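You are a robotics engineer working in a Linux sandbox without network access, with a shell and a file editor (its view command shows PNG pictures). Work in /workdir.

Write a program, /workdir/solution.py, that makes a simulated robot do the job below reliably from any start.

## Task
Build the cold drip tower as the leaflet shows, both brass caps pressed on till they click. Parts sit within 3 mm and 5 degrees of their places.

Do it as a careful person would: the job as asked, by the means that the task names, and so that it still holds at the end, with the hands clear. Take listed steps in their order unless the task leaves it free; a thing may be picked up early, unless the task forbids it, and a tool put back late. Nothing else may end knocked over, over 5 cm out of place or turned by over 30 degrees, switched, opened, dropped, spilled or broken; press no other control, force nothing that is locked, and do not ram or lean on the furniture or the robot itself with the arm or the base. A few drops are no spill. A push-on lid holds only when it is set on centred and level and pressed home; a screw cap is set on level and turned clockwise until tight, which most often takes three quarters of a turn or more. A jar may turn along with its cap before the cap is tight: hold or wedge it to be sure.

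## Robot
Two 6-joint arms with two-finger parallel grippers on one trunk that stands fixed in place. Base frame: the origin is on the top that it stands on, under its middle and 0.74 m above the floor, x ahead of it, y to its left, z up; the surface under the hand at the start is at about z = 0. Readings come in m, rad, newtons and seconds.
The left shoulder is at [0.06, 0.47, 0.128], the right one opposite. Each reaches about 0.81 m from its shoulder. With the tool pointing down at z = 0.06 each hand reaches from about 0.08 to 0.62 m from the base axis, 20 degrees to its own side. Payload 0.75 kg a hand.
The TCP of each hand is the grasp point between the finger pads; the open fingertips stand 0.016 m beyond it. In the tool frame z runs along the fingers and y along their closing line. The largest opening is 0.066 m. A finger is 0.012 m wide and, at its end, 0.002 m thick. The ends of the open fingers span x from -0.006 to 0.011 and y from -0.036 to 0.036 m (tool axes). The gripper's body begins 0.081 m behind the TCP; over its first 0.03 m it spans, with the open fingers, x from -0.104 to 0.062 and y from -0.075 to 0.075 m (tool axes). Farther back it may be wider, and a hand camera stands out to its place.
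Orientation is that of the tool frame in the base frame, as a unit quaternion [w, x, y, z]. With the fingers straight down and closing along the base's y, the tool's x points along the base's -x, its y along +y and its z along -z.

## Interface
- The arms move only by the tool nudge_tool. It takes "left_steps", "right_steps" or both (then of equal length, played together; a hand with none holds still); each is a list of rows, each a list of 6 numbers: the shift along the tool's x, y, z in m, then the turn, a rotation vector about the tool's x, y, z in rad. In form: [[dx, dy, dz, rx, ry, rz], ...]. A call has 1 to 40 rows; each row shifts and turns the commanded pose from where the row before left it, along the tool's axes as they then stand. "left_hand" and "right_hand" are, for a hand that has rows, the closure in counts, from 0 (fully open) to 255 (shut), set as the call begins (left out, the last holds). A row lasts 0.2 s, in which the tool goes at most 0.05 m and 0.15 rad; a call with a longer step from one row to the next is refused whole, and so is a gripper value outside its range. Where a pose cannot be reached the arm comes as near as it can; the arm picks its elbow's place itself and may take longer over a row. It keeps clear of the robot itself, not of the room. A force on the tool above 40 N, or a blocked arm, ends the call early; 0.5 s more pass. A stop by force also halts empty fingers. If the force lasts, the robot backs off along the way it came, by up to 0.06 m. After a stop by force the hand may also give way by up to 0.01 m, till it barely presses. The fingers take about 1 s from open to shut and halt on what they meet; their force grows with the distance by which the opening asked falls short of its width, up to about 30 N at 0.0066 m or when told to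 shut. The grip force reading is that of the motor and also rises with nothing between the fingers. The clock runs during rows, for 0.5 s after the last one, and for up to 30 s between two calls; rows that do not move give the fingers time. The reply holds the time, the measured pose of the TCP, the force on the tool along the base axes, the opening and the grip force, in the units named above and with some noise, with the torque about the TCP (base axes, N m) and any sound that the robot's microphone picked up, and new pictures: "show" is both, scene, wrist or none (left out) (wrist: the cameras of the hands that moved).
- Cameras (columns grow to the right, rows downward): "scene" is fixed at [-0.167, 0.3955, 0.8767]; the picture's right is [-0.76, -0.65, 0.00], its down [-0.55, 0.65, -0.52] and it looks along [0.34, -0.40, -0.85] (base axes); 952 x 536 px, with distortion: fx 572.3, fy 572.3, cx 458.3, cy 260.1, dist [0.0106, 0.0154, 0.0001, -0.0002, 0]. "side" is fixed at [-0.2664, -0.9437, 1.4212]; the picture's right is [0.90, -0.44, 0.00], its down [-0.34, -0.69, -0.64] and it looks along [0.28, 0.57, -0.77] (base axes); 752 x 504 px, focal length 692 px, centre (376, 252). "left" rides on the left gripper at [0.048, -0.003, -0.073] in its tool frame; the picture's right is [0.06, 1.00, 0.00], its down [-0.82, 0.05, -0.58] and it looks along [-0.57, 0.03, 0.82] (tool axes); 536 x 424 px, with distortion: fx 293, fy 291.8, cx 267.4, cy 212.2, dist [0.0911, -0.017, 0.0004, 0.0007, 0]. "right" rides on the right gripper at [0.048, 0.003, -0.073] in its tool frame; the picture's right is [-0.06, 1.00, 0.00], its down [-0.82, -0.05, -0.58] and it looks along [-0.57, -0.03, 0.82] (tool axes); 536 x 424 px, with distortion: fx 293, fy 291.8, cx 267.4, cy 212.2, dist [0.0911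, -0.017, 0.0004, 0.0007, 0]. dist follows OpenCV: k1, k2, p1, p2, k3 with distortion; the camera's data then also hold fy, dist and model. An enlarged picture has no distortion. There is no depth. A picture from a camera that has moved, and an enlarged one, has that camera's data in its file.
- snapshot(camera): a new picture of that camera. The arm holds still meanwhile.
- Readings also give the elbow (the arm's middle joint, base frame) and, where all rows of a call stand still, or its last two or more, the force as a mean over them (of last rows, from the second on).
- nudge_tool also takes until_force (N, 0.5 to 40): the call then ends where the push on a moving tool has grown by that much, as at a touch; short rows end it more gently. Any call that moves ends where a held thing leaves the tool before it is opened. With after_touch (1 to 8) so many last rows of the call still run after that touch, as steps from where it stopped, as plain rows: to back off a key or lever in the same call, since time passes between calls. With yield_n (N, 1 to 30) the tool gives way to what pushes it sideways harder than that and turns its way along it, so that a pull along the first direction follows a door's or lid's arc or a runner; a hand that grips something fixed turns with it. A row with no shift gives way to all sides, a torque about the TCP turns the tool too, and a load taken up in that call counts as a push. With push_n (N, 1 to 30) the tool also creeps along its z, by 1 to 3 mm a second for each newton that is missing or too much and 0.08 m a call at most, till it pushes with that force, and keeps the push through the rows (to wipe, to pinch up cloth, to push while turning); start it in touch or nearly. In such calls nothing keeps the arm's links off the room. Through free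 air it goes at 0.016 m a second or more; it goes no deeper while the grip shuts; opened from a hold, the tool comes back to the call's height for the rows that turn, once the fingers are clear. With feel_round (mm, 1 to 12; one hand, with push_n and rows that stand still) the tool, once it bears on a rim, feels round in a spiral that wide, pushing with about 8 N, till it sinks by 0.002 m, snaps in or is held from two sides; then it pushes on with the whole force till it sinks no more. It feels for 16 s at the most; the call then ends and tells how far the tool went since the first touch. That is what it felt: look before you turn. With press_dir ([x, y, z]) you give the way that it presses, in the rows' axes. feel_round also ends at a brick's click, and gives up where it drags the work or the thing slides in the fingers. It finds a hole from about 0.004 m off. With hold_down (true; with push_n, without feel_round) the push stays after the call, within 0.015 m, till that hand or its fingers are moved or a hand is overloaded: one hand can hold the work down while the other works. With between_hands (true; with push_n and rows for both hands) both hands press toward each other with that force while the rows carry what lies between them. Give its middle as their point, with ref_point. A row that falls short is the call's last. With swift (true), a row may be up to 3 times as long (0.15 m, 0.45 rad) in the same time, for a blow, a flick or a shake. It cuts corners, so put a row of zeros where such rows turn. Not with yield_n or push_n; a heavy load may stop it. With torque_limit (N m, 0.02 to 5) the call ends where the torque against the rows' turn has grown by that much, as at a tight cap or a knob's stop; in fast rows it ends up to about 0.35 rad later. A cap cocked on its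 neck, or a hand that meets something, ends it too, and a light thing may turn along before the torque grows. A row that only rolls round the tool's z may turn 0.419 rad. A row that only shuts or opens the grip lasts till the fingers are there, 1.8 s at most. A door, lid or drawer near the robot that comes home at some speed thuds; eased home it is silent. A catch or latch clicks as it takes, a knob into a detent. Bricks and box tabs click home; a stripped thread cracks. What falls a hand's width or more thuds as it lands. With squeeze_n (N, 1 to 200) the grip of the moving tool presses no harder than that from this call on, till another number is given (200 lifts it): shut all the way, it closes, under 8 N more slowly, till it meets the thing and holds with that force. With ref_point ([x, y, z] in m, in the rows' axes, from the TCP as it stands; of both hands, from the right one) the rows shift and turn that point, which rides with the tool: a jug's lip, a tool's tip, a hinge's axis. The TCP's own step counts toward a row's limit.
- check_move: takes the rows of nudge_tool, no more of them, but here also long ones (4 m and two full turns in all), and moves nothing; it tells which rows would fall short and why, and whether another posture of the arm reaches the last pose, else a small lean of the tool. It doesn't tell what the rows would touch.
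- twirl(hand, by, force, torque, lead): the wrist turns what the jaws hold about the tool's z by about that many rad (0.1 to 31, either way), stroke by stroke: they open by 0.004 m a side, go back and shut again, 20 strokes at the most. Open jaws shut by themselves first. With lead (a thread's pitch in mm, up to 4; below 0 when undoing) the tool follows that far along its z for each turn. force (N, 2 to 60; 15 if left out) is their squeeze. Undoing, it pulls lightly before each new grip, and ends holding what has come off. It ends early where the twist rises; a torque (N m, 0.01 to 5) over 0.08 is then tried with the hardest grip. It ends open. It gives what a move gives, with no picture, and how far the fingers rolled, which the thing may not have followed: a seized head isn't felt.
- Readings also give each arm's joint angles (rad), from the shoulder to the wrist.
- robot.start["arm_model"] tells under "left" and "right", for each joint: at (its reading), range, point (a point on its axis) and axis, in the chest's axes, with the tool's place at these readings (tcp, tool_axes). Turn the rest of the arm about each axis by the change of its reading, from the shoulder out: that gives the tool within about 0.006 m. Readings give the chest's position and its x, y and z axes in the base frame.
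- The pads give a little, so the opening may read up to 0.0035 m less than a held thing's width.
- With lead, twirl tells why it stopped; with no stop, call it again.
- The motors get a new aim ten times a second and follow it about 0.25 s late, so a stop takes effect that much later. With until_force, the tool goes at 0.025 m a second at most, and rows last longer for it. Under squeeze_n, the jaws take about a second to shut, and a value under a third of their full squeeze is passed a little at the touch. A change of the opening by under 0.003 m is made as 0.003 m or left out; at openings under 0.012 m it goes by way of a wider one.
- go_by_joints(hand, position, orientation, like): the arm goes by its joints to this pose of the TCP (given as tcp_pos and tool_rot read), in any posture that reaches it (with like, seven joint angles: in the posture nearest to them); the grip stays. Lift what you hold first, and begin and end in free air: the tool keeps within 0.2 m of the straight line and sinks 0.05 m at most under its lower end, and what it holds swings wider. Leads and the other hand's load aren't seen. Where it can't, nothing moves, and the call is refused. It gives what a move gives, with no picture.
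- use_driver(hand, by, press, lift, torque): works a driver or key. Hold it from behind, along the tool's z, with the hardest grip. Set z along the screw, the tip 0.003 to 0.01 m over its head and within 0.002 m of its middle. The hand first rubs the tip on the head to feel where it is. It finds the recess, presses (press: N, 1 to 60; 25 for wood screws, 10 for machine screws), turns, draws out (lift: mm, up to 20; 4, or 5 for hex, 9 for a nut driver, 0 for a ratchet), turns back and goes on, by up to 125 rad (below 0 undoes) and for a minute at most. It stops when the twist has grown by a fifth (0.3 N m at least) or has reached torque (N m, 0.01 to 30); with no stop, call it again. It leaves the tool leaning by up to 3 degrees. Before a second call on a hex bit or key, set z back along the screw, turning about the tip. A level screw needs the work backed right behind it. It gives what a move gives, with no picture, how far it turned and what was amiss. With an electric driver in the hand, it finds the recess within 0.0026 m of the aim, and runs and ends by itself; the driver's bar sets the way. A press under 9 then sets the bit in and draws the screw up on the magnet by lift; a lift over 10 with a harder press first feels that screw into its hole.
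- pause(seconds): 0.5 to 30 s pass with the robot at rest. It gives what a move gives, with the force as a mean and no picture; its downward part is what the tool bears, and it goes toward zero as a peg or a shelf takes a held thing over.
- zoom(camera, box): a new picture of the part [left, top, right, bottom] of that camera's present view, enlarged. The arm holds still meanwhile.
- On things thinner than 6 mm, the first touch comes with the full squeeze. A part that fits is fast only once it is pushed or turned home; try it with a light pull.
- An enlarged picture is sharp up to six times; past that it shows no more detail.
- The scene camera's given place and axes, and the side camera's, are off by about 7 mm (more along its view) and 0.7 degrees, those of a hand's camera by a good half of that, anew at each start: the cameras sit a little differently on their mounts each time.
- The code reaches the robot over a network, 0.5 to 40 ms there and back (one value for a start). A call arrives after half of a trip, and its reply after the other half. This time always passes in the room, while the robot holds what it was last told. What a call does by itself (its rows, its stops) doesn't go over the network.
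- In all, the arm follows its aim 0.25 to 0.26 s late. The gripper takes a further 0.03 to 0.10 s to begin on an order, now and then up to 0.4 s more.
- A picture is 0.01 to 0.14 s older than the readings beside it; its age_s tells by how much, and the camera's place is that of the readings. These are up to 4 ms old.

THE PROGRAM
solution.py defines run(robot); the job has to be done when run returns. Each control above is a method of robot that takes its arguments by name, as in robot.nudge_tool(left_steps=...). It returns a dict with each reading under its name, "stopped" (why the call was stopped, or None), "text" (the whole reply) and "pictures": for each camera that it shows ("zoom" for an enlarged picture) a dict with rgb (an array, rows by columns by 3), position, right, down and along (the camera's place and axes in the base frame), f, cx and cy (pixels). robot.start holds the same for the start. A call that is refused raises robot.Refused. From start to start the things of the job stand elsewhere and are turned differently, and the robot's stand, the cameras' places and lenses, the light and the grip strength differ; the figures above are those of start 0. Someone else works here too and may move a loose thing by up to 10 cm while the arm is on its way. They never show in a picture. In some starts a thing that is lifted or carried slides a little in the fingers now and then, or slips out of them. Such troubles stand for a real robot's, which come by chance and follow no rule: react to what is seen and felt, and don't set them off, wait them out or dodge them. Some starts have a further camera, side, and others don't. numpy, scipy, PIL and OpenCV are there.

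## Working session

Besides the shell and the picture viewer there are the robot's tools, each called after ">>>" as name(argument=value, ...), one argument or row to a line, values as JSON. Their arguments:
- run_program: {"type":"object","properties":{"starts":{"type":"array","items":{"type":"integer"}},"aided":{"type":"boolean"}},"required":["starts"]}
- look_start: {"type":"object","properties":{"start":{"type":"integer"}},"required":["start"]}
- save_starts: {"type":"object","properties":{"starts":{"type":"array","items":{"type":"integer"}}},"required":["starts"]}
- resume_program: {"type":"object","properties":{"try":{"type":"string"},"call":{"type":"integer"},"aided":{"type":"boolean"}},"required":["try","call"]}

Start 0 reads:
clock: 0.0
left_tcp_pos: [0.3708, 0.1938, 0.218]
left_tool_rot: [-0.004, 0.0, 1.0, 0.004]
left_ft_force: [-1.1, -0.2, -0.1]
left_moment: [0.03, 0.01, 0.03]
left_width: 0.0659
left_finger_force: 0.1
left_joint angles: [0.726, 0.201, 0.0, 1.344, 0.0, 1.609, 0.724]
left_elbow: [0.1481, 0.3909, 0.41]
right_tcp_pos: [0.28, -0.0739, 0.2619]
right_tool_rot: [-0.005, -0.001, 1.0, -0.005]
right_ft_force: [0.5, -0.4, 0.5]
right_moment: [0.01, 0.01, -0.01]
right_width: 0.0659
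right_finger_force: 0.1
right_joint angles: [1.063, 0.375, 0.0, 0.937, 0.003, 1.841, 1.061]
right_elbow: [0.141, -0.325, 0.3849]
chest position: [0.0001, 0.0, 0.128]
chest axes: [[1.0, 0.0004, 0.0], [-0.0004, 1.0, 0.0], [0.0, 0.0, 1.0]]
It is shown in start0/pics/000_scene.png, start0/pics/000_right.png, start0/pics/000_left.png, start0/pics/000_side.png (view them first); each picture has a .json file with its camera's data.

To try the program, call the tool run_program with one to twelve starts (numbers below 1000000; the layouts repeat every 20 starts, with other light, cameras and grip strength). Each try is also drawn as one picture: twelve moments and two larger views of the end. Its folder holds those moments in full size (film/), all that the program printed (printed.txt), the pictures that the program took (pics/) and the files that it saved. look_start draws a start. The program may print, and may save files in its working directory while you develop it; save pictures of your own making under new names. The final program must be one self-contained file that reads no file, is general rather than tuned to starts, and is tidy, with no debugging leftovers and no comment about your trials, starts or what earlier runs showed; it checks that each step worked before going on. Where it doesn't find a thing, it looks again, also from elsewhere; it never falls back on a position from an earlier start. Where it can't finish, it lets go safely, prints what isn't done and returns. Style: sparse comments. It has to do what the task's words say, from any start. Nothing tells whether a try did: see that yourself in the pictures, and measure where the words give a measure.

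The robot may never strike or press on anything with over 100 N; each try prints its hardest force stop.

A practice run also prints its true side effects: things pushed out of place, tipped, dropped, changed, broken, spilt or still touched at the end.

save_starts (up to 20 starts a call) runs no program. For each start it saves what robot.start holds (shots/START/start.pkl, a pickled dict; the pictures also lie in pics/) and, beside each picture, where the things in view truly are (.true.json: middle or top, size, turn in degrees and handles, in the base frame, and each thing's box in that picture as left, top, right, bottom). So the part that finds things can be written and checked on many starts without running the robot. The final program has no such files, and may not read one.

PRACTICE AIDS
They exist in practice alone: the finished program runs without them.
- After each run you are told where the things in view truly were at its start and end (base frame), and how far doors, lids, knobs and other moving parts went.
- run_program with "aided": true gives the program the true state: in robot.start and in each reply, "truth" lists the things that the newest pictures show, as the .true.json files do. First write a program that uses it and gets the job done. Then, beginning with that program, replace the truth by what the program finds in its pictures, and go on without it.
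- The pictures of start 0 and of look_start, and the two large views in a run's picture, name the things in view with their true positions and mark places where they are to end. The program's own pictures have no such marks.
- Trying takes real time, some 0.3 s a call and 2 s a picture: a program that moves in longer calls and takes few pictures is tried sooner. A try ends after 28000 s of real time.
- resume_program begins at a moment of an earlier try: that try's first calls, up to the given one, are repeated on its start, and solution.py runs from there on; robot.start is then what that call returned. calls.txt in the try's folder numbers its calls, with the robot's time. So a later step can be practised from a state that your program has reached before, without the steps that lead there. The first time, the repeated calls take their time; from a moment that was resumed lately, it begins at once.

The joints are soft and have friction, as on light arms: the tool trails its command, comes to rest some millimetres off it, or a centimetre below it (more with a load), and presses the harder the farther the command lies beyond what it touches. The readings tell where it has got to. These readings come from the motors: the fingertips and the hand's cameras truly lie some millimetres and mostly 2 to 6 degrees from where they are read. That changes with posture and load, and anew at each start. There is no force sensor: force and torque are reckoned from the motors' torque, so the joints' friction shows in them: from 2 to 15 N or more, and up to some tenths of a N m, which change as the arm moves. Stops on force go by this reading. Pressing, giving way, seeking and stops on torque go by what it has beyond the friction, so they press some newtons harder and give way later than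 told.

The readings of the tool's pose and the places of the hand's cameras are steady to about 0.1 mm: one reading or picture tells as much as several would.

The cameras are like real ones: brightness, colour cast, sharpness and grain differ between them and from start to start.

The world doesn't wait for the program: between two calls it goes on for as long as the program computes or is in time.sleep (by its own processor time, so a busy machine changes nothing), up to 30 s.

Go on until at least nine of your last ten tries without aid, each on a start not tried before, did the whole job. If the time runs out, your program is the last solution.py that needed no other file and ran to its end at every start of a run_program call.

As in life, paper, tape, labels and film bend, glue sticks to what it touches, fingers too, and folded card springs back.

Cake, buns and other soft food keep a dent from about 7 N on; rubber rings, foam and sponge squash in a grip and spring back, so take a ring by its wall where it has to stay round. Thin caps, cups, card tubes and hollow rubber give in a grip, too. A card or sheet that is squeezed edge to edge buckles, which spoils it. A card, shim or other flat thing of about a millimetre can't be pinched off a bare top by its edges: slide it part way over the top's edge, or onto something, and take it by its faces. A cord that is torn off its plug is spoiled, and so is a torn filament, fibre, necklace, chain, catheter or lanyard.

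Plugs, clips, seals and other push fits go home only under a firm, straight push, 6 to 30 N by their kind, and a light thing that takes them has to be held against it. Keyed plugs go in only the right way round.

```bash
cd /workdir; ls -laR . | head -50; for f in start0/pics/*.json; do echo $f; cat $f; echo; done
```

```text
.:
total 16
drwxr-xr-x  4 agent agent 4096 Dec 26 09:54 .
drwxr-xr-x 22 root  root  4096 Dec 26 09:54 ..
drwxr-xr-x  2 agent agent 4096 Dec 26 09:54 pics
drwxr-xr-x  3 agent agent 4096 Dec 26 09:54 start0

./pics:
total 8
drwxr-xr-x 2 agent agent 4096 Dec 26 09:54 .
drwxr-xr-x 4 agent agent 4096 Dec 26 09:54 ..

./start0:
total 12
drwxr-xr-x 3 agent agent 4096 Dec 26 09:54 .
drwxr-xr-x 4 agent agent 4096 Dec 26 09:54 ..
drwxr-xr-x 2 agent agent 4096 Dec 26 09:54 pics

./start0/pics:
total 1756
drwxr-xr-x 2 agent agent   4096 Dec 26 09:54 .
drwxr-xr-x 3 agent agent   4096 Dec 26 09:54 ..
-rw-r--r-- 1 agent agent    274 Jan  1  1970 000_left.json
-rw-r--r-- 1 agent agent 248917 Jan  1  1970 000_left.png
-rw-r--r-- 1 agent agent    276 Jan  1  1970 000_right.json
-rw-r--r-- 1 agent agent 298664 Jan  1  1970 000_right.png
-rw-r--r-- 1 agent agent    277 Jan  1  1970 000_scene.json
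-rw-r--r-- 1 agent agent 638029 Jan  1  1970 000_scene.png
-rw-r--r-- 1 agent agent    200 Jan  1  1970 000_side.json
-rw-r--r-- 1 agent agent 581941 Jan  1  1970 000_side.png
start0/pics/000_left.json
{"position": [0.3243, 0.1898, 0.2915], "right": [-0.059, 0.9982, 0.0068], "down": [0.8215, 0.0447, 0.5684], "along": [0.5671, 0.0392, -0.8227], "f": 293.0, "cx": 267.4, "cy": 212.2, "fy": 291.8, "dist": [0.0911, -0.017, 0.0004, 0.0007, 0], "model": "radial", "age_s": 0.034}
start0/pics/000_right.json
{"position": [0.232, -0.0701, 0.3356], "right": [0.0586, 0.9982, -0.0126], "down": [0.8216, -0.041, 0.5686], "along": [0.5671, -0.0437, -0.8225], "f": 293.0, "cx": 267.4, "cy": 212.2, "fy": 291.8, "dist": [0.0911, -0.017, 0.0004, 0.0007, 0], "model": "radial", "age_s": 0.025}
start0/pics/000_scene.json
{"position": [-0.167, 0.3955, 0.8767], "right": [-0.7638, -0.6455, 0.0], "down": [-0.5504, 0.6512, -0.5225], "along": [0.3373, -0.3991, -0.8526], "f": 572.3, "cx": 458.3, "cy": 260.1, "fy": 572.3, "dist": [0.0106, 0.0154, 0.0001, -0.0002, 0], "model": "radial", "age_s": 0.064}
start0/pics/000_side.json
{"position": [-0.2664, -0.9437, 1.4212], "right": [0.9003, -0.4352, 0.0], "down": [-0.3352, -0.6933, -0.6379], "along": [0.2776, 0.5743, -0.7701], "f": 692.4, "cx": 376.0, "cy": 252.0, "age_s": 0.112}
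```

View /workdir/start0/pics/000_scene.png

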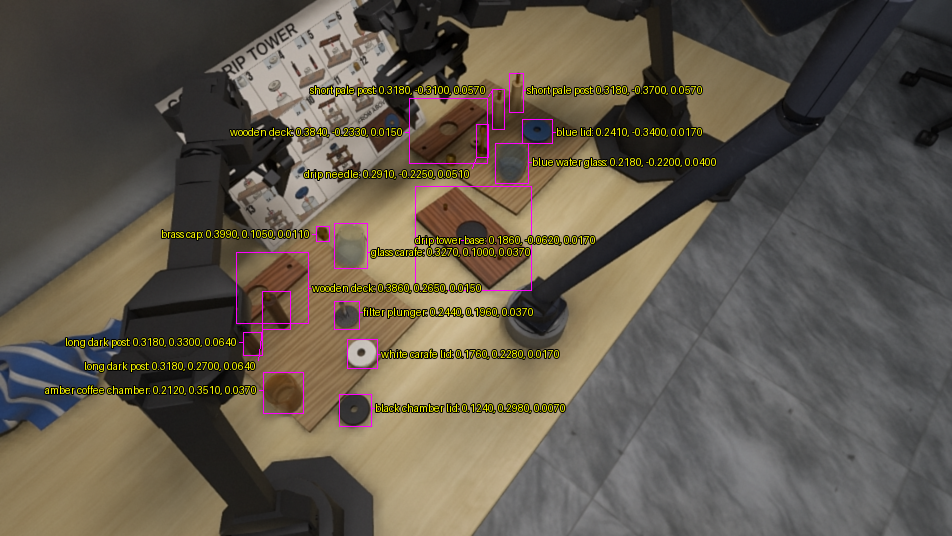

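View /workdir/start0/pics/000_right.png

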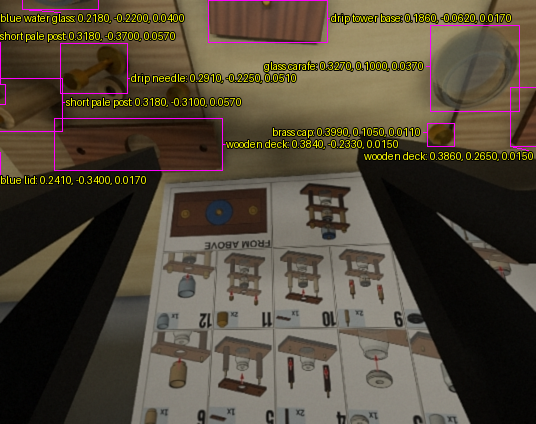

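View /workdir/start0/pics/000_left.png

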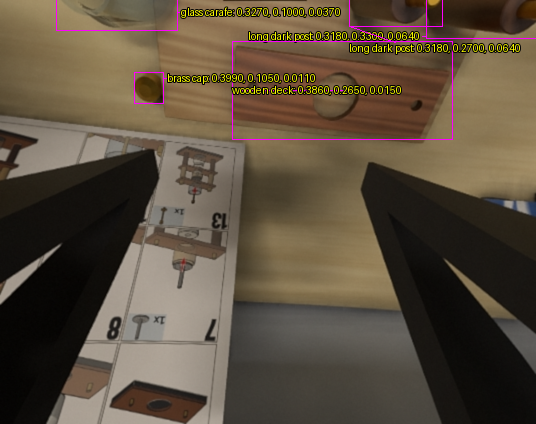

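View /workdir/start0/pics/000_side.png

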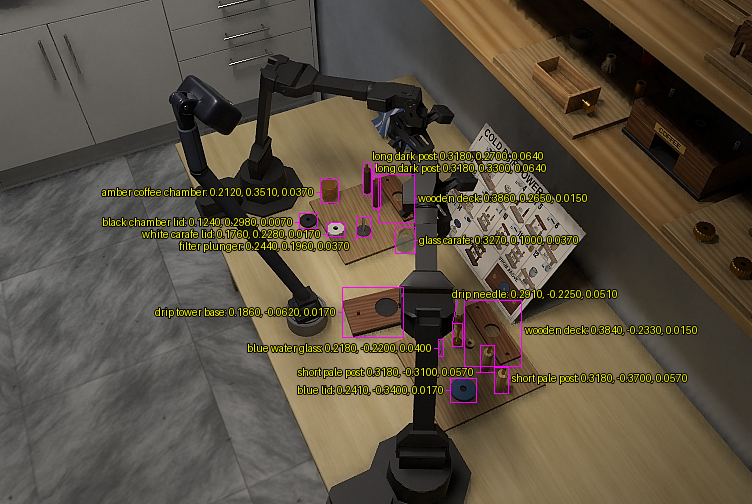

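>>> save_starts(
  starts=[0,1,2,3,4,5,6,7,8,9,10,11,12,13,14,15,16,17,18,19],
)

```text
shots/0: start.pkl, pics/000_scene.true.json, pics/000_right.true.json, pics/000_left.true.json, pics/000_side.true.json
shots/1: start.pkl, pics/000_scene.true.json, pics/000_right.true.json, pics/000_left.true.json, pics/000_side.true.json
shots/2: start.pkl, pics/000_scene.true.json, pics/000_right.true.json, pics/000_left.true.json, pics/000_side.true.json
shots/3: start.pkl, pics/000_scene.true.json, pics/000_right.true.json, pics/000_left.true.json, pics/000_side.true.json
shots/4: start.pkl, pics/000_scene.true.json, pics/000_right.true.json, pics/000_left.true.json, pics/000_side.true.json
shots/5: start.pkl, pics/000_scene.true.json, pics/000_right.true.json, pics/000_left.true.json, pics/000_side.true.json
shots/6: start.pkl, pics/000_scene.true.json, pics/000_right.true.json, pics/000_left.true.json, pics/000_side.true.json
shots/7: start.pkl, pics/000_scene.true.json, pics/000_right.true.json, pics/000_left.true.json, pics/000_side.true.json
shots/8: start.pkl, pics/000_scene.true.json, pics/000_right.true.json, pics/000_left.true.json, pics/000_side.true.json
shots/9: start.pkl, pics/000_scene.true.json, pics/000_right.true.json, pics/000_left.true.json, pics/000_side.true.json
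shots/10: start.pkl, pics/000_scene.true.json, pics/000_right.true.json, pics/000_left.true.json, pics/000_side.true.json
shots/11: start.pkl, pics/000_scene.true.json, pics/000_right.true.json, pics/000_left.true.json, pics/000_side.true.json
shots/12: start.pkl, pics/000_scene.true.json, pics/000_right.true.json, pics/000_left.true.json, pics/000_side.true.json
shots/13: start.pkl, pics/000_scene.true.json, pics/000_right.true.json, pics/000_left.true.json, pics/000_side.true.json
shots/14: start.pkl, pics/000_scene.true.json, pics/000_right.true.json, pics/000_left.true.json, pics/000_side.true.json
shots/15: start.pkl, pics/000_scene.true.json, pics/000_right.true.json, pics/000_left.true.json, pics/000_side.true.json
shots/16: start.pkl, pics/000_scene.true.json, pics/000_right.true.json, pics/000_left.true.json, pics/000_side.true.json
shots/17: start.pkl, pics/000_scene.true.json, pics/000_right.true.json, pics/000_left.true.json, pics/000_side.true.json
shots/18: start.pkl, pics/000_scene.true.json, pics/000_right.true.json, pics/000_left.true.json, pics/000_side.true.json
shots/19: start.pkl, pics/000_scene.true.json, pics/000_right.true.json, pics/000_left.true.json, pics/000_side.true.json
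```

```bash
cd /workdir; ls -R shots | head -60; nproc; free -g; python3 -c "import cv2, scipy, numpy, sys; print(cv2.__version__, scipy.__version__, numpy.__version__, sys.version)"; pip list 2>/dev/null
```

```text
shots:
0
1
10
11
12
13
14
15
16
17
18
19
2
3
4
5
6
7
8
9

shots/0:
pics
start.pkl

shots/0/pics:
000_left.json
000_left.png
000_left.true.json
000_right.json
000_right.png
000_right.true.json
000_scene.json
000_scene.png
000_scene.true.json
000_side.json
000_side.png
000_side.true.json

shots/1:
pics
start.pkl

shots/1/pics:
000_left.json
000_left.png
000_left.true.json
000_right.json
000_right.png
000_right.true.json
000_scene.json
000_scene.png
000_scene.true.json
000_side.json
000_side.png
000_side.true.json

shots/10:
pics
2
               total        used        free      shared  buff/cache   available
Mem:               3           0           3           0           0           3
Swap:              0           0           0
4.12.0 1.16.1 2.3.5 3.13.15 (main, Aug  5 2026, 12:25:43) [GCC 15.3.0]
```

```bash
cd /workdir; cat shots/0/pics/000_scene.true.json; echo; python3 -c "
import pickle
s=pickle.load(open('shots/0/start.pkl','rb'))
for k,v in s.items():
    if k=='pictures':
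        for c,p in v.items(): print(c,{kk:(vv if kk!='rgb' else vv.shape) for kk,vv in p.items()})
    else: print(k,v)
"
```

```text
{"time_s": 0.0, "things": [{"name": "drip tower base", "centre": [0.186, -0.062, 0.017], "size": [0.2, 0.1, 0.033], "yaw": -9.0, "tilt": 0, "foot_top_z": [0.0, 0.033], "box": [415, 186, 531, 290]}, {"name": "long dark post", "centre": [0.318, 0.33, 0.064], "size": [0.022, 0.022, 0.107], "yaw": -90.0, "tilt": 0, "foot_top_z": [0.01, 0.117], "box": [243, 332, 262, 355]}, {"name": "short pale post", "centre": [0.318, -0.31, 0.057], "size": [0.022, 0.022, 0.093], "yaw": -90.0, "tilt": 0, "foot_top_z": [0.01, 0.103], "box": [492, 89, 504, 129]}, {"name": "wooden deck", "centre": [0.386, 0.265, 0.015], "size": [0.176, 0.056, 0.01], "yaw": -90.0, "tilt": 0, "foot_top_z": [0.01, 0.02], "box": [236, 252, 308, 323]}, {"name": "long dark post", "centre": [0.318, 0.27, 0.064], "size": [0.022, 0.022, 0.107], "yaw": -90.0, "tilt": 0, "foot_top_z": [0.01, 0.117], "box": [262, 291, 290, 329]}, {"name": "short pale post", "centre": [0.318, -0.37, 0.057], "size": [0.022, 0.022, 0.093], "yaw": -90.0, "tilt": 0, "foot_top_z": [0.01, 0.103], "box": [509, 73, 523, 112]}, {"name": "wooden deck", "centre": [0.384, -0.233, 0.015], "size": [0.176, 0.056, 0.01], "yaw": 88.0, "tilt": 0, "foot_top_z": [0.01, 0.02], "box": [409, 98, 487, 163]}, {"name": "glass carafe", "centre": [0.327, 0.1, 0.037], "size": [0.056, 0.056, 0.06], "yaw": 5.0, "tilt": 17, "foot_top_z": [-0.001, 0.074], "box": [334, 223, 367, 268]}, {"name": "white carafe lid", "centre": [0.176, 0.228, 0.017], "size": [0.046, 0.046, 0.014], "yaw": 79.0, "tilt": 0, "foot_top_z": [0.01, 0.024], "box": [347, 339, 377, 368]}, {"name": "amber coffee chamber", "centre": [0.212, 0.351, 0.037], "size": [0.048, 0.048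, 0.054], "yaw": 123.0, "tilt": 0, "foot_top_z": [0.01, 0.064], "box": [263, 372, 303, 413]}, {"name": "filter plunger", "centre": [0.244, 0.196, 0.037], "size": [0.041, 0.041, 0.054], "yaw": -97.0, "tilt": 0, "foot_top_z": [0.01, 0.064], "box": [334, 301, 359, 329]}, {"name": "black chamber lid", "centre": [0.124, 0.298, 0.007], "size": [0.048, 0.048, 0.014], "yaw": -166.0, "tilt": 0, "foot_top_z": [0.0, 0.014], "box": [339, 394, 371, 426]}, {"name": "blue water glass", "centre": [0.218, -0.22, 0.04], "size": [0.058, 0.058, 0.06], "yaw": -90.0, "tilt": 0, "foot_top_z": [0.01, 0.07], "box": [495, 143, 528, 183]}, {"name": "drip needle", "centre": [0.291, -0.225, 0.051], "size": [0.024, 0.024, 0.082], "yaw": -32.0, "tilt": 0, "foot_top_z": [0.01, 0.092], "box": [476, 124, 488, 157]}, {"name": "blue lid", "centre": [0.241, -0.34, 0.017], "size": [0.058, 0.058, 0.014], "yaw": -90.0, "tilt": 0, "foot_top_z": [0.01, 0.024], "box": [522, 119, 552, 143]}, {"name": "brass cap", "centre": [0.399, 0.105, 0.011], "size": [0.02, 0.02, 0.022], "yaw": 115.0, "tilt": 0, "foot_top_z": [0.0, 0.022], "box": [316, 226, 329, 241]}]}
stopped None
text clock: 0.0
left_tcp_pos: [0.3708, 0.1938, 0.218]
left_tool_rot: [-0.004, 0.0, 1.0, 0.004]
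left_ft_force: [-1.1, -0.2, -0.1]
left_moment: [0.03, 0.01, 0.03]
left_width: 0.0659
left_finger_force: 0.1
left_joint angles: [0.726, 0.201, 0.0, 1.344, 0.0, 1.609, 0.724]
left_elbow: [0.1481, 0.3909, 0.41]
right_tcp_pos: [0.28, -0.0739, 0.2619]
right_tool_rot: [-0.005, -0.001, 1.0, -0.005]
right_ft_force: [0.5, -0.4, 0.5]
right_moment: [0.01, 0.01, -0.01]
right_width: 0.0659
right_finger_force: 0.1
right_joint angles: [1.063, 0.375, 0.0, 0.937, 0.003, 1.841, 1.061]
right_elbow: [0.141, -0.325, 0.3849]
chest position: [0.0001, 0.0, 0.128]
chest axes: [[1.0, 0.0004, 0.0], [-0.0004, 1.0, 0.0], [0.0, 0.0, 1.0]]
clock 0.0
left_tcp_pos [0.3708, 0.1938, 0.218]
left_tool_rot [-0.004, 0.0, 1.0, 0.004]
left_ft_force [-1.1, -0.2, -0.1]
left_moment [0.03, 0.01, 0.03]
left_width 0.0659
left_finger_force 0.1
left_joint angles [0.726, 0.201, 0.0, 1.344, 0.0, 1.609, 0.724]
left_elbow [0.1481, 0.3909, 0.41]
right_tcp_pos [0.28, -0.0739, 0.2619]
right_tool_rot [-0.005, -0.001, 1.0, -0.005]
right_ft_force [0.5, -0.4, 0.5]
right_moment [0.01, 0.01, -0.01]
right_width 0.0659
right_finger_force 0.1
right_joint angles [1.063, 0.375, 0.0, 0.937, 0.003, 1.841, 1.061]
right_elbow [0.141, -0.325, 0.3849]
chest position [0.0001, 0.0, 0.128]
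chest axes [[1.0, 0.0004, 0.0], [-0.0004, 1.0, 0.0], [0.0, 0.0, 1.0]]
scene {'position': array([-0.167 ,  0.3955,  0.8767]), 'right': array([-0.7638, -0.6455,  0.    ]), 'down': array([-0.5504,  0.6512, -0.5225]), 'along': array([ 0.3373, -0.3991, -0.8526]), 'f': 572.3, 'cx': 458.3, 'cy': 260.1, 'fy': 572.3, 'dist': array([ 0.0106,  0.0154,  0.0001, -0.0002,  0.    ]), 'model': 'radial', 'age_s': 0.064, 'rgb': (536, 952, 3)}
right {'position': array([ 0.232 , -0.0701,  0.3356]), 'right': array([ 0.0586,  0.9982, -0.0126]), 'down': array([ 0.8216, -0.041 ,  0.5686]), 'along': array([ 0.5671, -0.0437, -0.8225]), 'f': 293.0, 'cx': 267.4, 'cy': 212.2, 'fy': 291.8, 'dist': array([ 0.0911, -0.017 ,  0.0004,  0.0007,  0.    ]), 'model': 'radial', 'age_s': 0.025, 'rgb': (424, 536, 3)}
left {'position': array([0.3243, 0.1898, 0.2915]), 'right': array([-0.059 ,  0.9982,  0.0068]), 'down': array([0.8215, 0.0447, 0.5684]), 'along': array([ 0.5671,  0.0392, -0.8227]), 'f': 293.0, 'cx': 267.4, 'cy': 212.2, 'fy': 291.8, 'dist': array([ 0.0911, -0.017 ,  0.0004,  0.0007,  0.    ]), 'model': 'radial', 'age_s': 0.034, 'rgb': (424, 536, 3)}
side {'position': array([-0.2664, -0.9437,  1.4212]), 'right': array([ 0.9003, -0.4352,  0.    ]), 'down': array([-0.3352, -0.6933, -0.6379]), 'along': array([ 0.2776,  0.5743, -0.7701]), 'f': 692.4, 'cx': 376.0, 'cy': 252.0, 'age_s': 0.112, 'rgb': (504, 752, 3)}
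arm_model {'left': {'at': [0.72676, 0.20124, 0.0, 1.34373, -0.00017, 1.6085, 0.72518], 'range': [[-3.05433, 3.05433], [-1.81514, 1.22173], [0.0, 0.0], [0.03491, 3.10669], [-3.05433, 3.05433], [-1.8326, 2.19911], [-3.05433, 3.05433]], 'point': [[0.06, 0.47, -0.048], [0.06, 0.47, 0.0], [0.06, 0.47, 0.0], [0.1484, 0.3914, 0.2821], [0.2979, 0.2586, 0.2872], [0.3726, 0.1921, 0.2898], [0.3717, 0.193, 0.1851]], 'axis': [[0.0, 0.0, -1.0], [0.6644, 0.7474, 0.0], [0.0, 0.0, 0.0], [0.6644, 0.7474, 0.0], [-0.7471, 0.6642, -0.0257], [0.6644, 0.7474, 0.0001], [0.0088, -0.008, 0.9999]], 'slides': [False, False, False, False, False, False, False], 'tcp': [0.3709, 0.1937, 0.0901], 'tool_axes': [[-1.0, 0.0007, 0.008], [0.0008, 1.0, 0.008], [-0.008, 0.008, -0.9999]]}, 'right': {'at': [1.06291, 0.37577, 0.0, 0.93794, 0.00279, 1.84097, 1.06116], 'range': [[-3.05433, 3.05433], [-1.81514, 1.22173], [0.0, 0.0], [0.03491, 3.10669], [-3.05433, 3.05433], [-1.8326, 2.19911], [-3.05433, 3.05433]], 'point': [[0.06, -0.47, -0.048], [0.06, -0.47, 0.0], [0.06, -0.47, 0.0], [0.1405, -0.3254, 0.2573], [0.2346, -0.1564, 0.3081], [0.2816, -0.0719, 0.3335], [0.2807, -0.073, 0.2288]], 'axis': [[0.0, 0.0, 1.0], [-0.8738, 0.4864, 0.0], [0.0, 0.0, 0.0], [-0.8738, 0.4864, 0.0], [0.4704, 0.845, 0.2542], [-0.8741, 0.4858, 0.0026], [-0.0087, -0.0102, -0.9999]], 'slides': [False, False, False, False, False, False, False], 'tcp': [0.2799, -0.0739, 0.1338], 'tool_axes': [[-1.0, -0.0017, 0.0079], [-0.0017, 0.9999, -0.0102], [-0.0079, -0.0102, -0.9999]]}}
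```

View /workdir/shots/0/pics/000_scene.png

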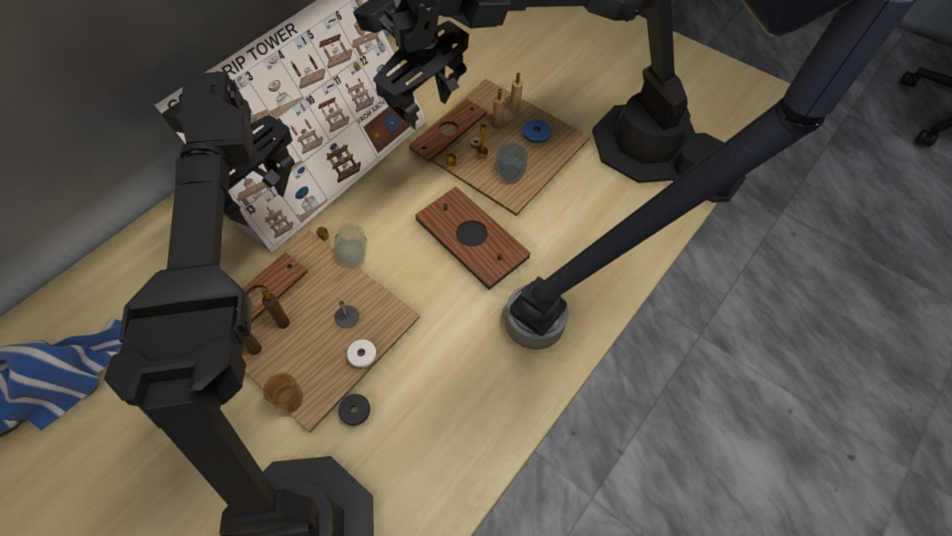

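```bash
cd /workdir; mkdir -p v; python3 -c "
import cv2, numpy as np
for k in range(0,20,4):
    ims=[cv2.imread(f'shots/{i}/pics/000_scene.png') for i in range(k,k+4)]
    ims=[cv2.resize(im,(952,536)) for im in ims]
    for i,im in enumerate(ims): cv2.putText(im,str(k+i),(10,30),0,1,(0,255,255),2)
    cv2.imwrite(f'v/m{k}.png',np.vstack([np.hstack(ims[:2]),np.hstack(ims[2:])]))
"
python3 -c "
import pickle,json,glob
for i in range(20):
    s=pickle.load(open(f'shots/{i}/start.pkl','rb'))
    print(i,[k for k in s if isinstance(s[k],dict) and 'rgb' in s[k]], s['scene']['position'], s['scene']['rgb'].shape, s['scene']['f'], s['left']['rgb'].shape, s['left']['f'], s['left_tcp_pos'], s['right_tcp_pos'], s['chest position'], s['arm_model']['left']['point'][1])
"
```

```text
Traceback (most recent call last):
  File "<string>", line 5, in <module>
    print(i,[k for k in s if isinstance(s[k],dict) and 'rgb' in s[k]], s['scene']['position'], s['scene']['rgb'].shape, s['scene']['f'], s['left']['rgb'].shape, s['left']['f'], s['left_tcp_pos'], s['right_tcp_pos'], s['chest position'], s['arm_model']['left']['point'][1])
                                                                       ~^^^^^^^^^
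KeyError: 'scene'
```

```bash
cd /workdir; python3 -c "
import json,glob
for i in range(20):
    T={}
    for f in glob.glob(f'shots/{i}/pics/*.true.json'):
        for t in json.load(open(f))['things']:
            T[(t['name'],tuple(t['centre']))]=t
    print('---',i)
    print('; '.join(f\"{t['name']} {t['centre'][0]:.3f} {t['centre'][1]:.3f} z{t['foot_top_z'][0]:.3f} y{t['yaw']:.0f}\"+(f\" TILT{t['tilt']}\" if t['tilt'] else '') for k,t in sorted(T.items())))
"
```

```text
--- 0
amber coffee chamber 0.212 0.351 z0.010 y123; black chamber lid 0.124 0.298 z0.000 y-166; blue lid 0.241 -0.340 z0.010 y-90; blue water glass 0.218 -0.220 z0.010 y-90; brass cap 0.399 0.105 z0.000 y115; drip needle 0.291 -0.225 z0.010 y-32; drip tower base 0.186 -0.062 z0.000 y-9; filter plunger 0.244 0.196 z0.010 y-97; glass carafe 0.327 0.100 z-0.001 y5 TILT17; long dark post 0.318 0.270 z0.010 y-90; long dark post 0.318 0.330 z0.010 y-90; short pale post 0.318 -0.370 z0.010 y-90; short pale post 0.318 -0.310 z0.010 y-90; white carafe lid 0.176 0.228 z0.010 y79; wooden deck 0.384 -0.233 z0.010 y88; wooden deck 0.386 0.265 z0.010 y-90
--- 1
amber coffee chamber 0.288 0.360 z0.010 y-81; black chamber lid 0.272 0.180 z0.010 y151; blue lid 0.285 -0.391 z0.010 y138; blue water glass 0.268 -0.220 z0.010 y-90; brass cap 0.397 0.098 z-0.002 y-3 TILT90; drip needle 0.353 -0.413 z0.000 y-75; drip tower base 0.245 -0.008 z0.000 y-149; filter plunger 0.293 0.245 z0.010 y-90; glass carafe 0.363 0.170 z0.010 y-90; long dark post 0.368 0.270 z0.010 y-90; long dark post 0.368 0.330 z0.010 y-90; short pale post 0.368 -0.370 z0.010 y-90; short pale post 0.368 -0.310 z0.010 y-90; white carafe lid 0.147 0.300 z0.000 y-120; wooden deck 0.436 0.265 z0.010 y-90; wooden deck 0.469 -0.400 z0.000 y115 TILT6
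--- 2
amber coffee chamber 0.258 0.371 z-0.005 y-4 TILT90; black chamber lid 0.144 0.214 z0.000 y154; blue lid 0.302 -0.444 z0.010 y1; blue water glass 0.147 -0.211 z0.000 y-31; brass cap 0.381 0.040 z-0.004 y7 TILT87; drip needle 0.384 -0.210 z0.010 y-134; drip tower base 0.234 -0.057 z0.000 y147; filter plunger 0.293 0.195 z0.010 y-90; glass carafe 0.363 0.120 z0.010 y-90; long dark post 0.368 0.220 z0.010 y-90; long dark post 0.368 0.280 z0.010 y-90; short pale post 0.368 -0.420 z0.010 y-90; short pale post 0.368 -0.360 z0.010 y-90; white carafe lid 0.229 0.103 z0.010 y13; wooden deck 0.436 -0.355 z0.010 y-90; wooden deck 0.436 0.215 z0.010 y-90
--- 3
amber coffee chamber 0.303 0.430 z-0.010 y1 TILT90; black chamber lid 0.182 0.236 z-0.001 y-118 TILT6; blue lid 0.296 -0.224 z0.010 y-118; blue water glass 0.163 -0.144 z0.000 y116; brass cap 0.436 0.142 z0.010 y-90; drip needle 0.261 -0.411 z0.000 y-54; drip tower base 0.338 -0.024 z0.000 y-44; filter plunger 0.293 0.245 z0.010 y-90; glass carafe 0.337 0.146 z0.010 y26; long dark post 0.368 0.270 z0.010 y-90; long dark post 0.368 0.330 z0.010 y-90; short pale post 0.368 -0.370 z0.010 y-90; short pale post 0.368 -0.310 z0.010 y-90; white carafe lid 0.253 0.170 z0.010 y-90; wooden deck 0.436 0.265 z0.010 y-90; wooden deck 0.474 -0.383 z0.000 y-60 TILT7
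--- 4
amber coffee chamber 0.267 0.481 z-0.005 y174 TILT90; black chamber lid 0.224 0.276 z0.010 y-117; blue lid 0.293 -0.278 z0.010 y-7; blue water glass 0.268 -0.126 z0.010 y170; brass cap 0.305 0.232 z0.010 y73; drip needle 0.316 -0.190 z0.010 y104; drip tower base 0.266 0.039 z0.000 y141; filter plunger 0.297 0.340 z0.010 y67; glass carafe 0.365 0.198 z0.010 y-90; long dark post 0.368 0.320 z0.010 y-90; long dark post 0.368 0.380 z0.010 y-90; short pale post 0.368 -0.320 z0.010 y-90; short pale post 0.368 -0.260 z0.010 y-90; white carafe lid 0.141 0.263 z0.000 y105; wooden deck 0.436 -0.255 z0.010 y-90; wooden deck 0.436 0.315 z0.010 y-90
--- 5
amber coffee chamber 0.228 0.431 z-0.010 y0 TILT90; black chamber lid 0.183 0.304 z-0.002 y-45 TILT6; blue lid 0.263 -0.404 z0.010 y134; blue water glass 0.173 -0.142 z0.000 y-64; brass cap 0.436 0.142 z0.010 y-90; drip needle 0.337 -0.232 z0.010 y-11; drip tower base 0.305 -0.037 z0.000 y89; filter plunger 0.308 0.312 z0.010 y-25; glass carafe 0.363 0.170 z0.010 y-90; long dark post 0.368 0.270 z0.010 y-90; long dark post 0.368 0.330 z0.010 y-90; short pale post 0.368 -0.370 z0.010 y-90; short pale post 0.368 -0.310 z0.010 y-90; white carafe lid 0.258 0.132 z0.010 y47; wooden deck 0.436 0.265 z0.010 y-90; wooden deck 0.481 -0.398 z0.000 y60 TILT12
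--- 6
amber coffee chamber 0.302 0.257 z0.010 y22; black chamber lid 0.182 0.229 z-0.001 y30 TILT6; blue lid 0.271 -0.408 z0.010 y82; blue water glass 0.156 -0.241 z0.000 y61; brass cap 0.450 -0.003 z-0.004 y-4 TILT90; drip needle 0.331 -0.373 z0.010 y-93; drip tower base 0.256 -0.118 z0.000 y-169; filter plunger 0.304 0.157 z0.010 y34; glass carafe 0.363 0.070 z0.010 y-90; long dark post 0.368 0.170 z0.010 y-90; long dark post 0.368 0.230 z0.010 y-90; short pale post 0.368 -0.470 z0.010 y-90; short pale post 0.368 -0.410 z0.010 y-90; white carafe lid 0.279 0.065 z0.010 y-46; wooden deck 0.436 -0.405 z0.010 y-90; wooden deck 0.436 0.165 z0.010 y-90
--- 7
amber coffee chamber 0.293 0.325 z0.010 y-90; black chamber lid 0.204 0.311 z0.010 y116; blue lid 0.286 -0.379 z0.010 y11; blue water glass 0.271 -0.197 z0.010 y139; brass cap 0.436 0.142 z0.010 y-90; drip needle 0.397 -0.158 z0.010 y27; drip tower base 0.298 -0.017 z0.000 y143; filter plunger 0.310 0.259 z0.010 y57; glass carafe 0.325 0.155 z0.010 y25; long dark post 0.368 0.270 z0.010 y-90; long dark post 0.368 0.330 z0.010 y-90; short pale post 0.368 -0.370 z0.010 y-90; short pale post 0.368 -0.310 z0.010 y-90; white carafe lid 0.234 0.179 z0.010 y115; wooden deck 0.427 0.346 z0.010 y91; wooden deck 0.436 -0.305 z0.010 y-90
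--- 8
amber coffee chamber 0.221 0.479 z-0.005 y1 TILT90; black chamber lid 0.101 0.263 z0.000 y-82; blue lid 0.254 -0.261 z0.010 y75; blue water glass 0.214 -0.128 z0.010 y31; brass cap 0.364 0.212 z0.010 y-95; drip needle 0.376 -0.113 z0.010 y-55; drip tower base 0.249 0.031 z0.000 y-42; filter plunger 0.243 0.295 z0.010 y-90; glass carafe 0.287 0.222 z0.010 y-168; long dark post 0.318 0.320 z0.010 y-90; long dark post 0.318 0.380 z0.010 y-90; short pale post 0.318 -0.320 z0.010 y-90; short pale post 0.318 -0.260 z0.010 y-90; white carafe lid 0.174 0.274 z0.010 y59; wooden deck 0.407 0.375 z0.010 y-107; wooden deck 0.415 -0.336 z0.000 y-91 TILT7
--- 9
amber coffee chamber 0.306 0.430 z-0.005 y175 TILT90; black chamber lid 0.146 0.263 z0.000 y-65; blue lid 0.282 -0.348 z0.010 y167; blue water glass 0.263 -0.220 z0.010 y-88; brass cap 0.331 0.231 z0.010 y46; drip needle 0.381 -0.167 z0.010 y175; drip tower base 0.255 -0.027 z0.000 y46; filter plunger 0.233 0.348 z0.010 y84; glass carafe 0.355 0.134 z0.010 y-172; long dark post 0.368 0.270 z0.010 y-90; long dark post 0.368 0.330 z0.010 y-90; short pale post 0.366 -0.307 z0.010 y-88; short pale post 0.368 -0.367 z0.010 y-88; white carafe lid 0.225 0.268 z0.010 y-36; wooden deck 0.434 -0.300 z0.010 y-88; wooden deck 0.436 0.265 z0.010 y-90
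--- 10
amber coffee chamber 0.286 0.361 z0.010 y-4; black chamber lid 0.233 0.285 z0.010 y-90; blue lid 0.272 -0.389 z0.010 y-143; blue water glass 0.243 -0.174 z0.010 y-178; brass cap 0.297 0.286 z0.010 y-118; drip needle 0.333 -0.174 z0.010 y92; drip tower base 0.307 -0.021 z0.000 y141; filter plunger 0.293 0.220 z0.010 y22; glass carafe 0.320 0.131 z0.010 y108; long dark post 0.368 0.270 z0.010 y-90; long dark post 0.368 0.330 z0.010 y-90; short pale post 0.368 -0.370 z0.010 y-90; short pale post 0.368 -0.310 z0.010 y-90; white carafe lid 0.152 0.295 z0.000 y146; wooden deck 0.436 -0.305 z0.010 y-90; wooden deck 0.436 0.265 z0.010 y-90
--- 11
amber coffee chamber 0.296 0.313 z0.010 y-89; black chamber lid 0.211 0.299 z0.010 y103; blue lid 0.268 -0.330 z0.010 y-90; blue water glass 0.268 -0.220 z0.010 y-90; brass cap 0.390 0.107 z-0.002 y-1 TILT90; drip needle 0.330 -0.378 z0.010 y-173; drip tower base 0.265 -0.014 z0.000 y-64; filter plunger 0.291 0.227 z0.010 y-88; glass carafe 0.362 0.179 z0.010 y-88; long dark post 0.361 0.339 z0.010 y-88; long dark post 0.364 0.279 z0.010 y-88; short pale post 0.368 -0.370 z0.010 y-90; short pale post 0.368 -0.310 z0.010 y-90; white carafe lid 0.183 0.223 z-0.002 y179 TILT18; wooden deck 0.432 0.277 z0.010 y-88; wooden deck 0.436 -0.305 z0.010 y-90
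--- 12
amber coffee chamber 0.266 0.475 z-0.010 y-180 TILT90; black chamber lid 0.233 0.335 z0.010 y-90; blue lid 0.304 -0.362 z-0.006 y-149 TILT21; blue water glass 0.162 -0.026 z0.000 y179; brass cap 0.289 0.232 z0.010 y169; drip needle 0.360 -0.166 z0.010 y-171; drip tower base 0.285 0.033 z0.000 y-93; filter plunger 0.294 0.179 z0.010 y102; glass carafe 0.363 0.220 z0.010 y-90; long dark post 0.368 0.320 z0.010 y-90; long dark post 0.368 0.380 z0.010 y-90; short pale post 0.368 -0.320 z0.010 y-90; short pale post 0.368 -0.260 z0.010 y-90; white carafe lid 0.215 0.269 z0.010 y-179; wooden deck 0.436 -0.255 z0.010 y-90; wooden deck 0.436 0.315 z0.010 y-90
--- 13
amber coffee chamber 0.213 0.335 z0.010 y55; black chamber lid 0.139 0.257 z0.000 y57; blue lid 0.279 -0.370 z0.010 y-104; blue water glass 0.209 -0.088 z0.000 y124; brass cap 0.402 0.090 z-0.004 y-127 TILT87; drip needle 0.332 -0.185 z0.010 y91; drip tower base 0.260 0.032 z0.000 y-5; filter plunger 0.293 0.245 z0.010 y-90; glass carafe 0.416 0.189 z0.010 y-13; long dark post 0.368 0.270 z0.010 y-90; long dark post 0.368 0.330 z0.010 y-90; short pale post 0.368 -0.370 z0.010 y-90; short pale post 0.368 -0.310 z0.010 y-90; white carafe lid 0.248 0.139 z0.010 y-59; wooden deck 0.442 -0.390 z0.010 y104; wooden deck 0.448 0.341 z0.010 y-91
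--- 14
amber coffee chamber 0.305 0.428 z-0.005 y-3 TILT90; black chamber lid 0.216 0.327 z0.010 y-126; blue lid 0.267 -0.294 z0.010 y-124; blue water glass 0.177 -0.158 z0.000 y89; brass cap 0.306 0.162 z0.010 y151; drip needle 0.278 -0.393 z0.010 y-95; drip tower base 0.230 -0.007 z0.000 y-99; filter plunger 0.307 0.258 z0.010 y-172; glass carafe 0.363 0.170 z0.010 y-90; long dark post 0.368 0.270 z0.010 y-90; long dark post 0.368 0.330 z0.010 y-90; short pale post 0.368 -0.370 z0.010 y-90; short pale post 0.368 -0.310 z0.010 y-90; white carafe lid 0.191 0.240 z-0.005 y72 TILT22; wooden deck 0.436 -0.305 z0.010 y-90; wooden deck 0.465 0.315 z0.010 y109
--- 15
amber coffee chamber 0.293 0.325 z0.010 y-90; black chamber lid 0.205 0.268 z0.010 y158; blue lid 0.279 -0.304 z0.010 y-96; blue water glass 0.268 -0.220 z0.010 y-90; brass cap 0.441 0.118 z0.010 y96; drip needle 0.325 -0.222 z0.010 y-8; drip tower base 0.329 -0.068 z0.000 y-10; filter plunger 0.293 0.245 z0.010 y-90; glass carafe 0.378 0.103 z-0.004 y28 TILT21; long dark post 0.368 0.270 z0.010 y-90; long dark post 0.368 0.330 z0.010 y-90; short pale post 0.368 -0.370 z0.010 y-90; short pale post 0.368 -0.310 z0.010 y-90; white carafe lid 0.267 0.182 z0.010 y-81; wooden deck 0.436 0.265 z0.010 y-90; wooden deck 0.461 -0.367 z0.010 y-111
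--- 16
amber coffee chamber 0.293 0.325 z0.010 y-90; black chamber lid 0.189 0.285 z-0.005 y-53 TILT19; blue lid 0.268 -0.330 z0.010 y-90; blue water glass 0.141 -0.044 z0.000 y-47; brass cap 0.371 0.236 z0.010 y-87; drip needle 0.295 -0.394 z0.010 y167; drip tower base 0.306 -0.084 z0.000 y179; filter plunger 0.293 0.245 z0.010 y-90; glass carafe 0.379 0.124 z0.010 y-32; long dark post 0.368 0.270 z0.010 y-90; long dark post 0.368 0.330 z0.010 y-90; short pale post 0.368 -0.370 z0.010 y-90; short pale post 0.368 -0.310 z0.010 y-90; white carafe lid 0.226 0.141 z0.010 y-125; wooden deck 0.436 0.265 z0.010 y-90; wooden deck 0.462 -0.380 z0.010 y-60
--- 17
amber coffee chamber 0.293 0.325 z0.010 y-90; black chamber lid 0.178 0.217 z0.000 y-95; blue lid 0.268 -0.330 z0.010 y-90; blue water glass 0.158 -0.157 z0.000 y66; brass cap 0.447 0.117 z0.010 y103; drip needle 0.329 -0.205 z0.010 y126; drip tower base 0.304 -0.001 z0.000 y-31; filter plunger 0.293 0.245 z0.010 y-90; glass carafe 0.363 0.170 z0.010 y-90; long dark post 0.368 0.270 z0.010 y-90; long dark post 0.368 0.330 z0.010 y-90; short pale post 0.368 -0.370 z0.010 y-90; short pale post 0.368 -0.310 z0.010 y-90; white carafe lid 0.282 0.167 z0.010 y-92; wooden deck 0.436 -0.305 z0.010 y-90; wooden deck 0.436 0.265 z0.010 y-90
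--- 18
amber coffee chamber 0.293 0.375 z0.010 y-90; black chamber lid 0.182 0.347 z-0.001 y55 TILT6; blue lid 0.294 -0.343 z0.010 y-133; blue water glass 0.136 0.021 z0.000 y-161; brass cap 0.423 0.167 z0.010 y90; drip needle 0.327 -0.137 z0.010 y114; drip tower base 0.296 0.000 z0.000 y6; filter plunger 0.293 0.295 z0.010 y-90; glass carafe 0.363 0.220 z0.010 y-90; long dark post 0.368 0.320 z0.010 y-90; long dark post 0.368 0.380 z0.010 y-90; short pale post 0.369 -0.250 z0.010 y-89; short pale post 0.370 -0.310 z0.010 y-89; white carafe lid 0.269 0.179 z0.010 y-53; wooden deck 0.436 0.315 z0.010 y-90; wooden deck 0.479 -0.325 z0.000 y-123 TILT8
--- 19
amber coffee chamber 0.293 0.325 z0.010 y-90; black chamber lid 0.197 0.324 z-0.006 y122 TILT27; blue lid 0.331 -0.205 z0.010 y171; blue water glass 0.184 -0.096 z0.000 y173; brass cap 0.306 0.167 z0.010 y108; drip needle 0.281 -0.410 z0.000 y179; drip tower base 0.333 -0.022 z0.000 y107; filter plunger 0.293 0.245 z0.010 y-90; glass carafe 0.363 0.170 z0.010 y-90; long dark post 0.368 0.270 z0.010 y-90; long dark post 0.368 0.330 z0.010 y-90; short pale post 0.368 -0.370 z0.010 y-90; short pale post 0.368 -0.310 z0.010 y-90; white carafe lid 0.147 0.238 z0.000 y167; wooden deck 0.436 -0.305 z0.010 y-90; wooden deck 0.436 0.265 z0.010 y-90
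```

```bash
cd /workdir; python3 -c "
import pickle,json,glob
for i in range(20):
    s=pickle.load(open(f'shots/{i}/start.pkl','rb'))
    P=s['pictures']
    print(i,list(P), P['scene']['position'], P['scene']['along'], P['scene']['rgb'].shape, P['scene']['f'], P['left']['rgb'].shape, P['left']['f'], s['left_tcp_pos'], s['right_tcp_pos'], s['chest position'], s['arm_model']['left']['point'][1])
"
```

```text
0 ['scene', 'right', 'left', 'side'] [-0.167   0.3955  0.8767] [ 0.3373 -0.3991 -0.8526] (536, 952, 3) 572.3 (424, 536, 3) 293.0 [0.3708, 0.1938, 0.218] [0.28, -0.0739, 0.2619] [0.0001, 0.0, 0.128] [0.06, 0.47, 0.0]
1 ['scene', 'right', 'left', 'side'] [-0.4239 -0.9     0.9454] [ 0.5371  0.6092 -0.5834] (536, 952, 3) 731.5 (424, 536, 3) 293.0 [0.328, 0.1331, 0.217] [0.3341, -0.117, 0.2172] [-0.0001, -0.0001, 0.1282] [0.06, 0.47, 0.0]
2 ['scene', 'right', 'left', 'side'] [-0.3197 -0.7588  1.1346] [ 0.4184  0.525  -0.7412] (536, 952, 3) 731.5 (424, 536, 3) 293.0 [0.3272, 0.1361, 0.2595] [0.2584, -0.1313, 0.2817] [0.0001, 0.0, 0.128] [0.06, 0.47, 0.0]
3 ['scene', 'right', 'left', 'side'] [-0.2995  0.7111  0.6917] [ 0.4969 -0.6627 -0.5603] (536, 952, 3) 731.5 (424, 536, 3) 293.0 [0.369, 0.1974, 0.2176] [0.3391, -0.0994, 0.2164] [0.0001, -0.0001, 0.1279] [0.06, 0.47, 0.0]
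4 ['scene', 'right', 'left', 'side'] [0.0316 0.675  0.8933] [ 0.2097 -0.537  -0.8171] (536, 952, 3) 585.8 (424, 536, 3) 293.0 [0.3111, 0.2809, 0.2919] [0.3506, -0.0514, 0.2161] [-0.0, 0.0002, 0.128] [0.06, 0.47, 0.0]
5 ['scene', 'right', 'left', 'side'] [0.3375 0.8619 0.7215] [-0.149  -0.7568 -0.6364] (536, 952, 3) 665.3 (424, 536, 3) 293.0 [0.326, 0.1408, 0.2679] [0.3234, -0.1438, 0.2179] [-0.0001, 0.0001, 0.1281] [0.06, 0.47, 0.0]
6 ['scene', 'right', 'left', 'side'] [-0.3383 -0.8538  1.0893] [ 0.4575  0.5549 -0.6948] (536, 952, 3) 731.5 (424, 536, 3) 293.0 [0.3378, 0.1067, 0.2174] [0.2884, -0.2069, 0.3016] [0.0002, 0.0001, 0.1283] [0.06, 0.47, 0.0]
7 ['scene', 'right', 'left', 'side'] [-0.3172  0.5958  0.626 ] [ 0.6244 -0.5682 -0.536 ] (536, 952, 3) 731.5 (424, 536, 3) 293.0 [0.3671, 0.2014, 0.2179] [0.2731, -0.098, 0.2701] [-0.0001, -0.0002, 0.128] [0.06, 0.47, 0.0]
8 ['scene', 'right', 'left', 'side'] [-0.3638  0.6055  0.7504] [ 0.6226 -0.4585 -0.6342] (536, 952, 3) 731.5 (424, 536, 3) 293.0 [0.3211, 0.2681, 0.2829] [0.2896, -0.0136, 0.2155] [-0.0, -0.0001, 0.128] [0.06, 0.47, 0.0]
9 ['scene', 'right', 'left', 'side'] [-0.78    1.4556  1.5006] [ 0.4573 -0.6375 -0.6201] (536, 952, 3) 731.5 (424, 536, 3) 293.0 [0.3173, 0.1586, 0.246] [0.3325, -0.1207, 0.2381] [0.0, 0.0, 0.128] [0.06, 0.47, 0.0]
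10 ['scene', 'right', 'left', 'side'] [-0.2683 -0.8832  0.9387] [ 0.4163  0.6587 -0.6268] (536, 952, 3) 731.5 (424, 536, 3) 293.0 [0.3146, 0.164, 0.2815] [0.3501, -0.0549, 0.2166] [0.0, 0.0, 0.128] [0.06, 0.47, 0.0]
11 ['scene', 'right', 'left', 'side'] [-0.3789 -0.8653  0.8641] [ 0.5151  0.6495 -0.5593] (536, 952, 3) 731.5 (424, 536, 3) 293.0 [0.365, 0.2044, 0.2178] [0.3315, -0.1251, 0.2172] [-0.0, -0.0001, 0.1279] [0.06, 0.47, 0.0]
12 ['scene', 'right', 'left', 'side'] [-0.1799 -0.6692  1.1903] [ 0.3185  0.5237 -0.7901] (536, 952, 3) 731.5 (424, 536, 3) 293.0 [0.3345, 0.2525, 0.2718] [0.2897, -0.0179, 0.2154] [0.0, 0.0001, 0.1279] [0.06, 0.47, 0.0]
13 ['scene', 'right', 'left', 'side'] [-0.3158  0.5354  0.801 ] [ 0.5847 -0.4161 -0.6964] (536, 952, 3) 731.5 (424, 536, 3) 293.0 [0.3667, 0.2022, 0.2184] [0.2856, -0.0473, 0.2166] [-0.0, -0.0001, 0.1279] [0.06, 0.47, 0.0]
14 ['scene', 'right', 'left', 'side'] [-0.3204 -1.0213  1.4158] [ 0.3321  0.5671 -0.7538] (536, 952, 3) 731.5 (424, 536, 3) 293.0 [0.308, 0.1758, 0.2738] [0.3381, -0.1066, 0.2171] [-0.0, -0.0001, 0.1281] [0.06, 0.47, 0.0]
15 ['scene', 'right', 'left', 'side'] [-0.2276 -0.9173  1.0206] [ 0.4072  0.6455 -0.6462] (536, 952, 3) 731.5 (424, 536, 3) 293.0 [0.3334, 0.1215, 0.2608] [0.3679, -0.1985, 0.2177] [-0.0001, 0.0, 0.128] [0.06, 0.47, 0.0]
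16 ['scene', 'right', 'left', 'side'] [-0.4916  1.2055  1.1542] [ 0.4167 -0.6941 -0.587 ] (536, 952, 3) 731.5 (424, 536, 3) 293.0 [0.3032, 0.1843, 0.2876] [0.3449, -0.0794, 0.2169] [0.0001, 0.0002, 0.128] [0.06, 0.47, 0.0]
17 ['scene', 'right', 'left', 'side'] [-0.5211 -1.1162  1.2365] [ 0.4555  0.6251 -0.6339] (536, 952, 3) 731.5 (424, 536, 3) 293.0 [0.2922, 0.2011, 0.3086] [0.3456, -0.0795, 0.2167] [0.0001, -0.0001, 0.128] [0.06, 0.47, 0.0]
18 ['scene', 'right', 'left', 'side'] [-0.7117 -1.2057  1.0385] [ 0.5692  0.6574 -0.4937] (536, 952, 3) 731.5 (424, 536, 3) 293.0 [0.3468, 0.2949, 0.242] [0.3498, -0.0565, 0.2162] [-0.0001, 0.0, 0.1281] [0.06, 0.47, 0.0]
19 ['scene', 'right', 'left', 'side'] [-0.9674 -1.3349  1.4463] [ 0.557   0.5907 -0.5838] (536, 952, 3) 731.5 (424, 536, 3) 293.0 [0.363, 0.2087, 0.2177] [0.3327, -0.1202, 0.2176] [0.0, 0.0001, 0.1281] [0.06, 0.47, 0.0]
```

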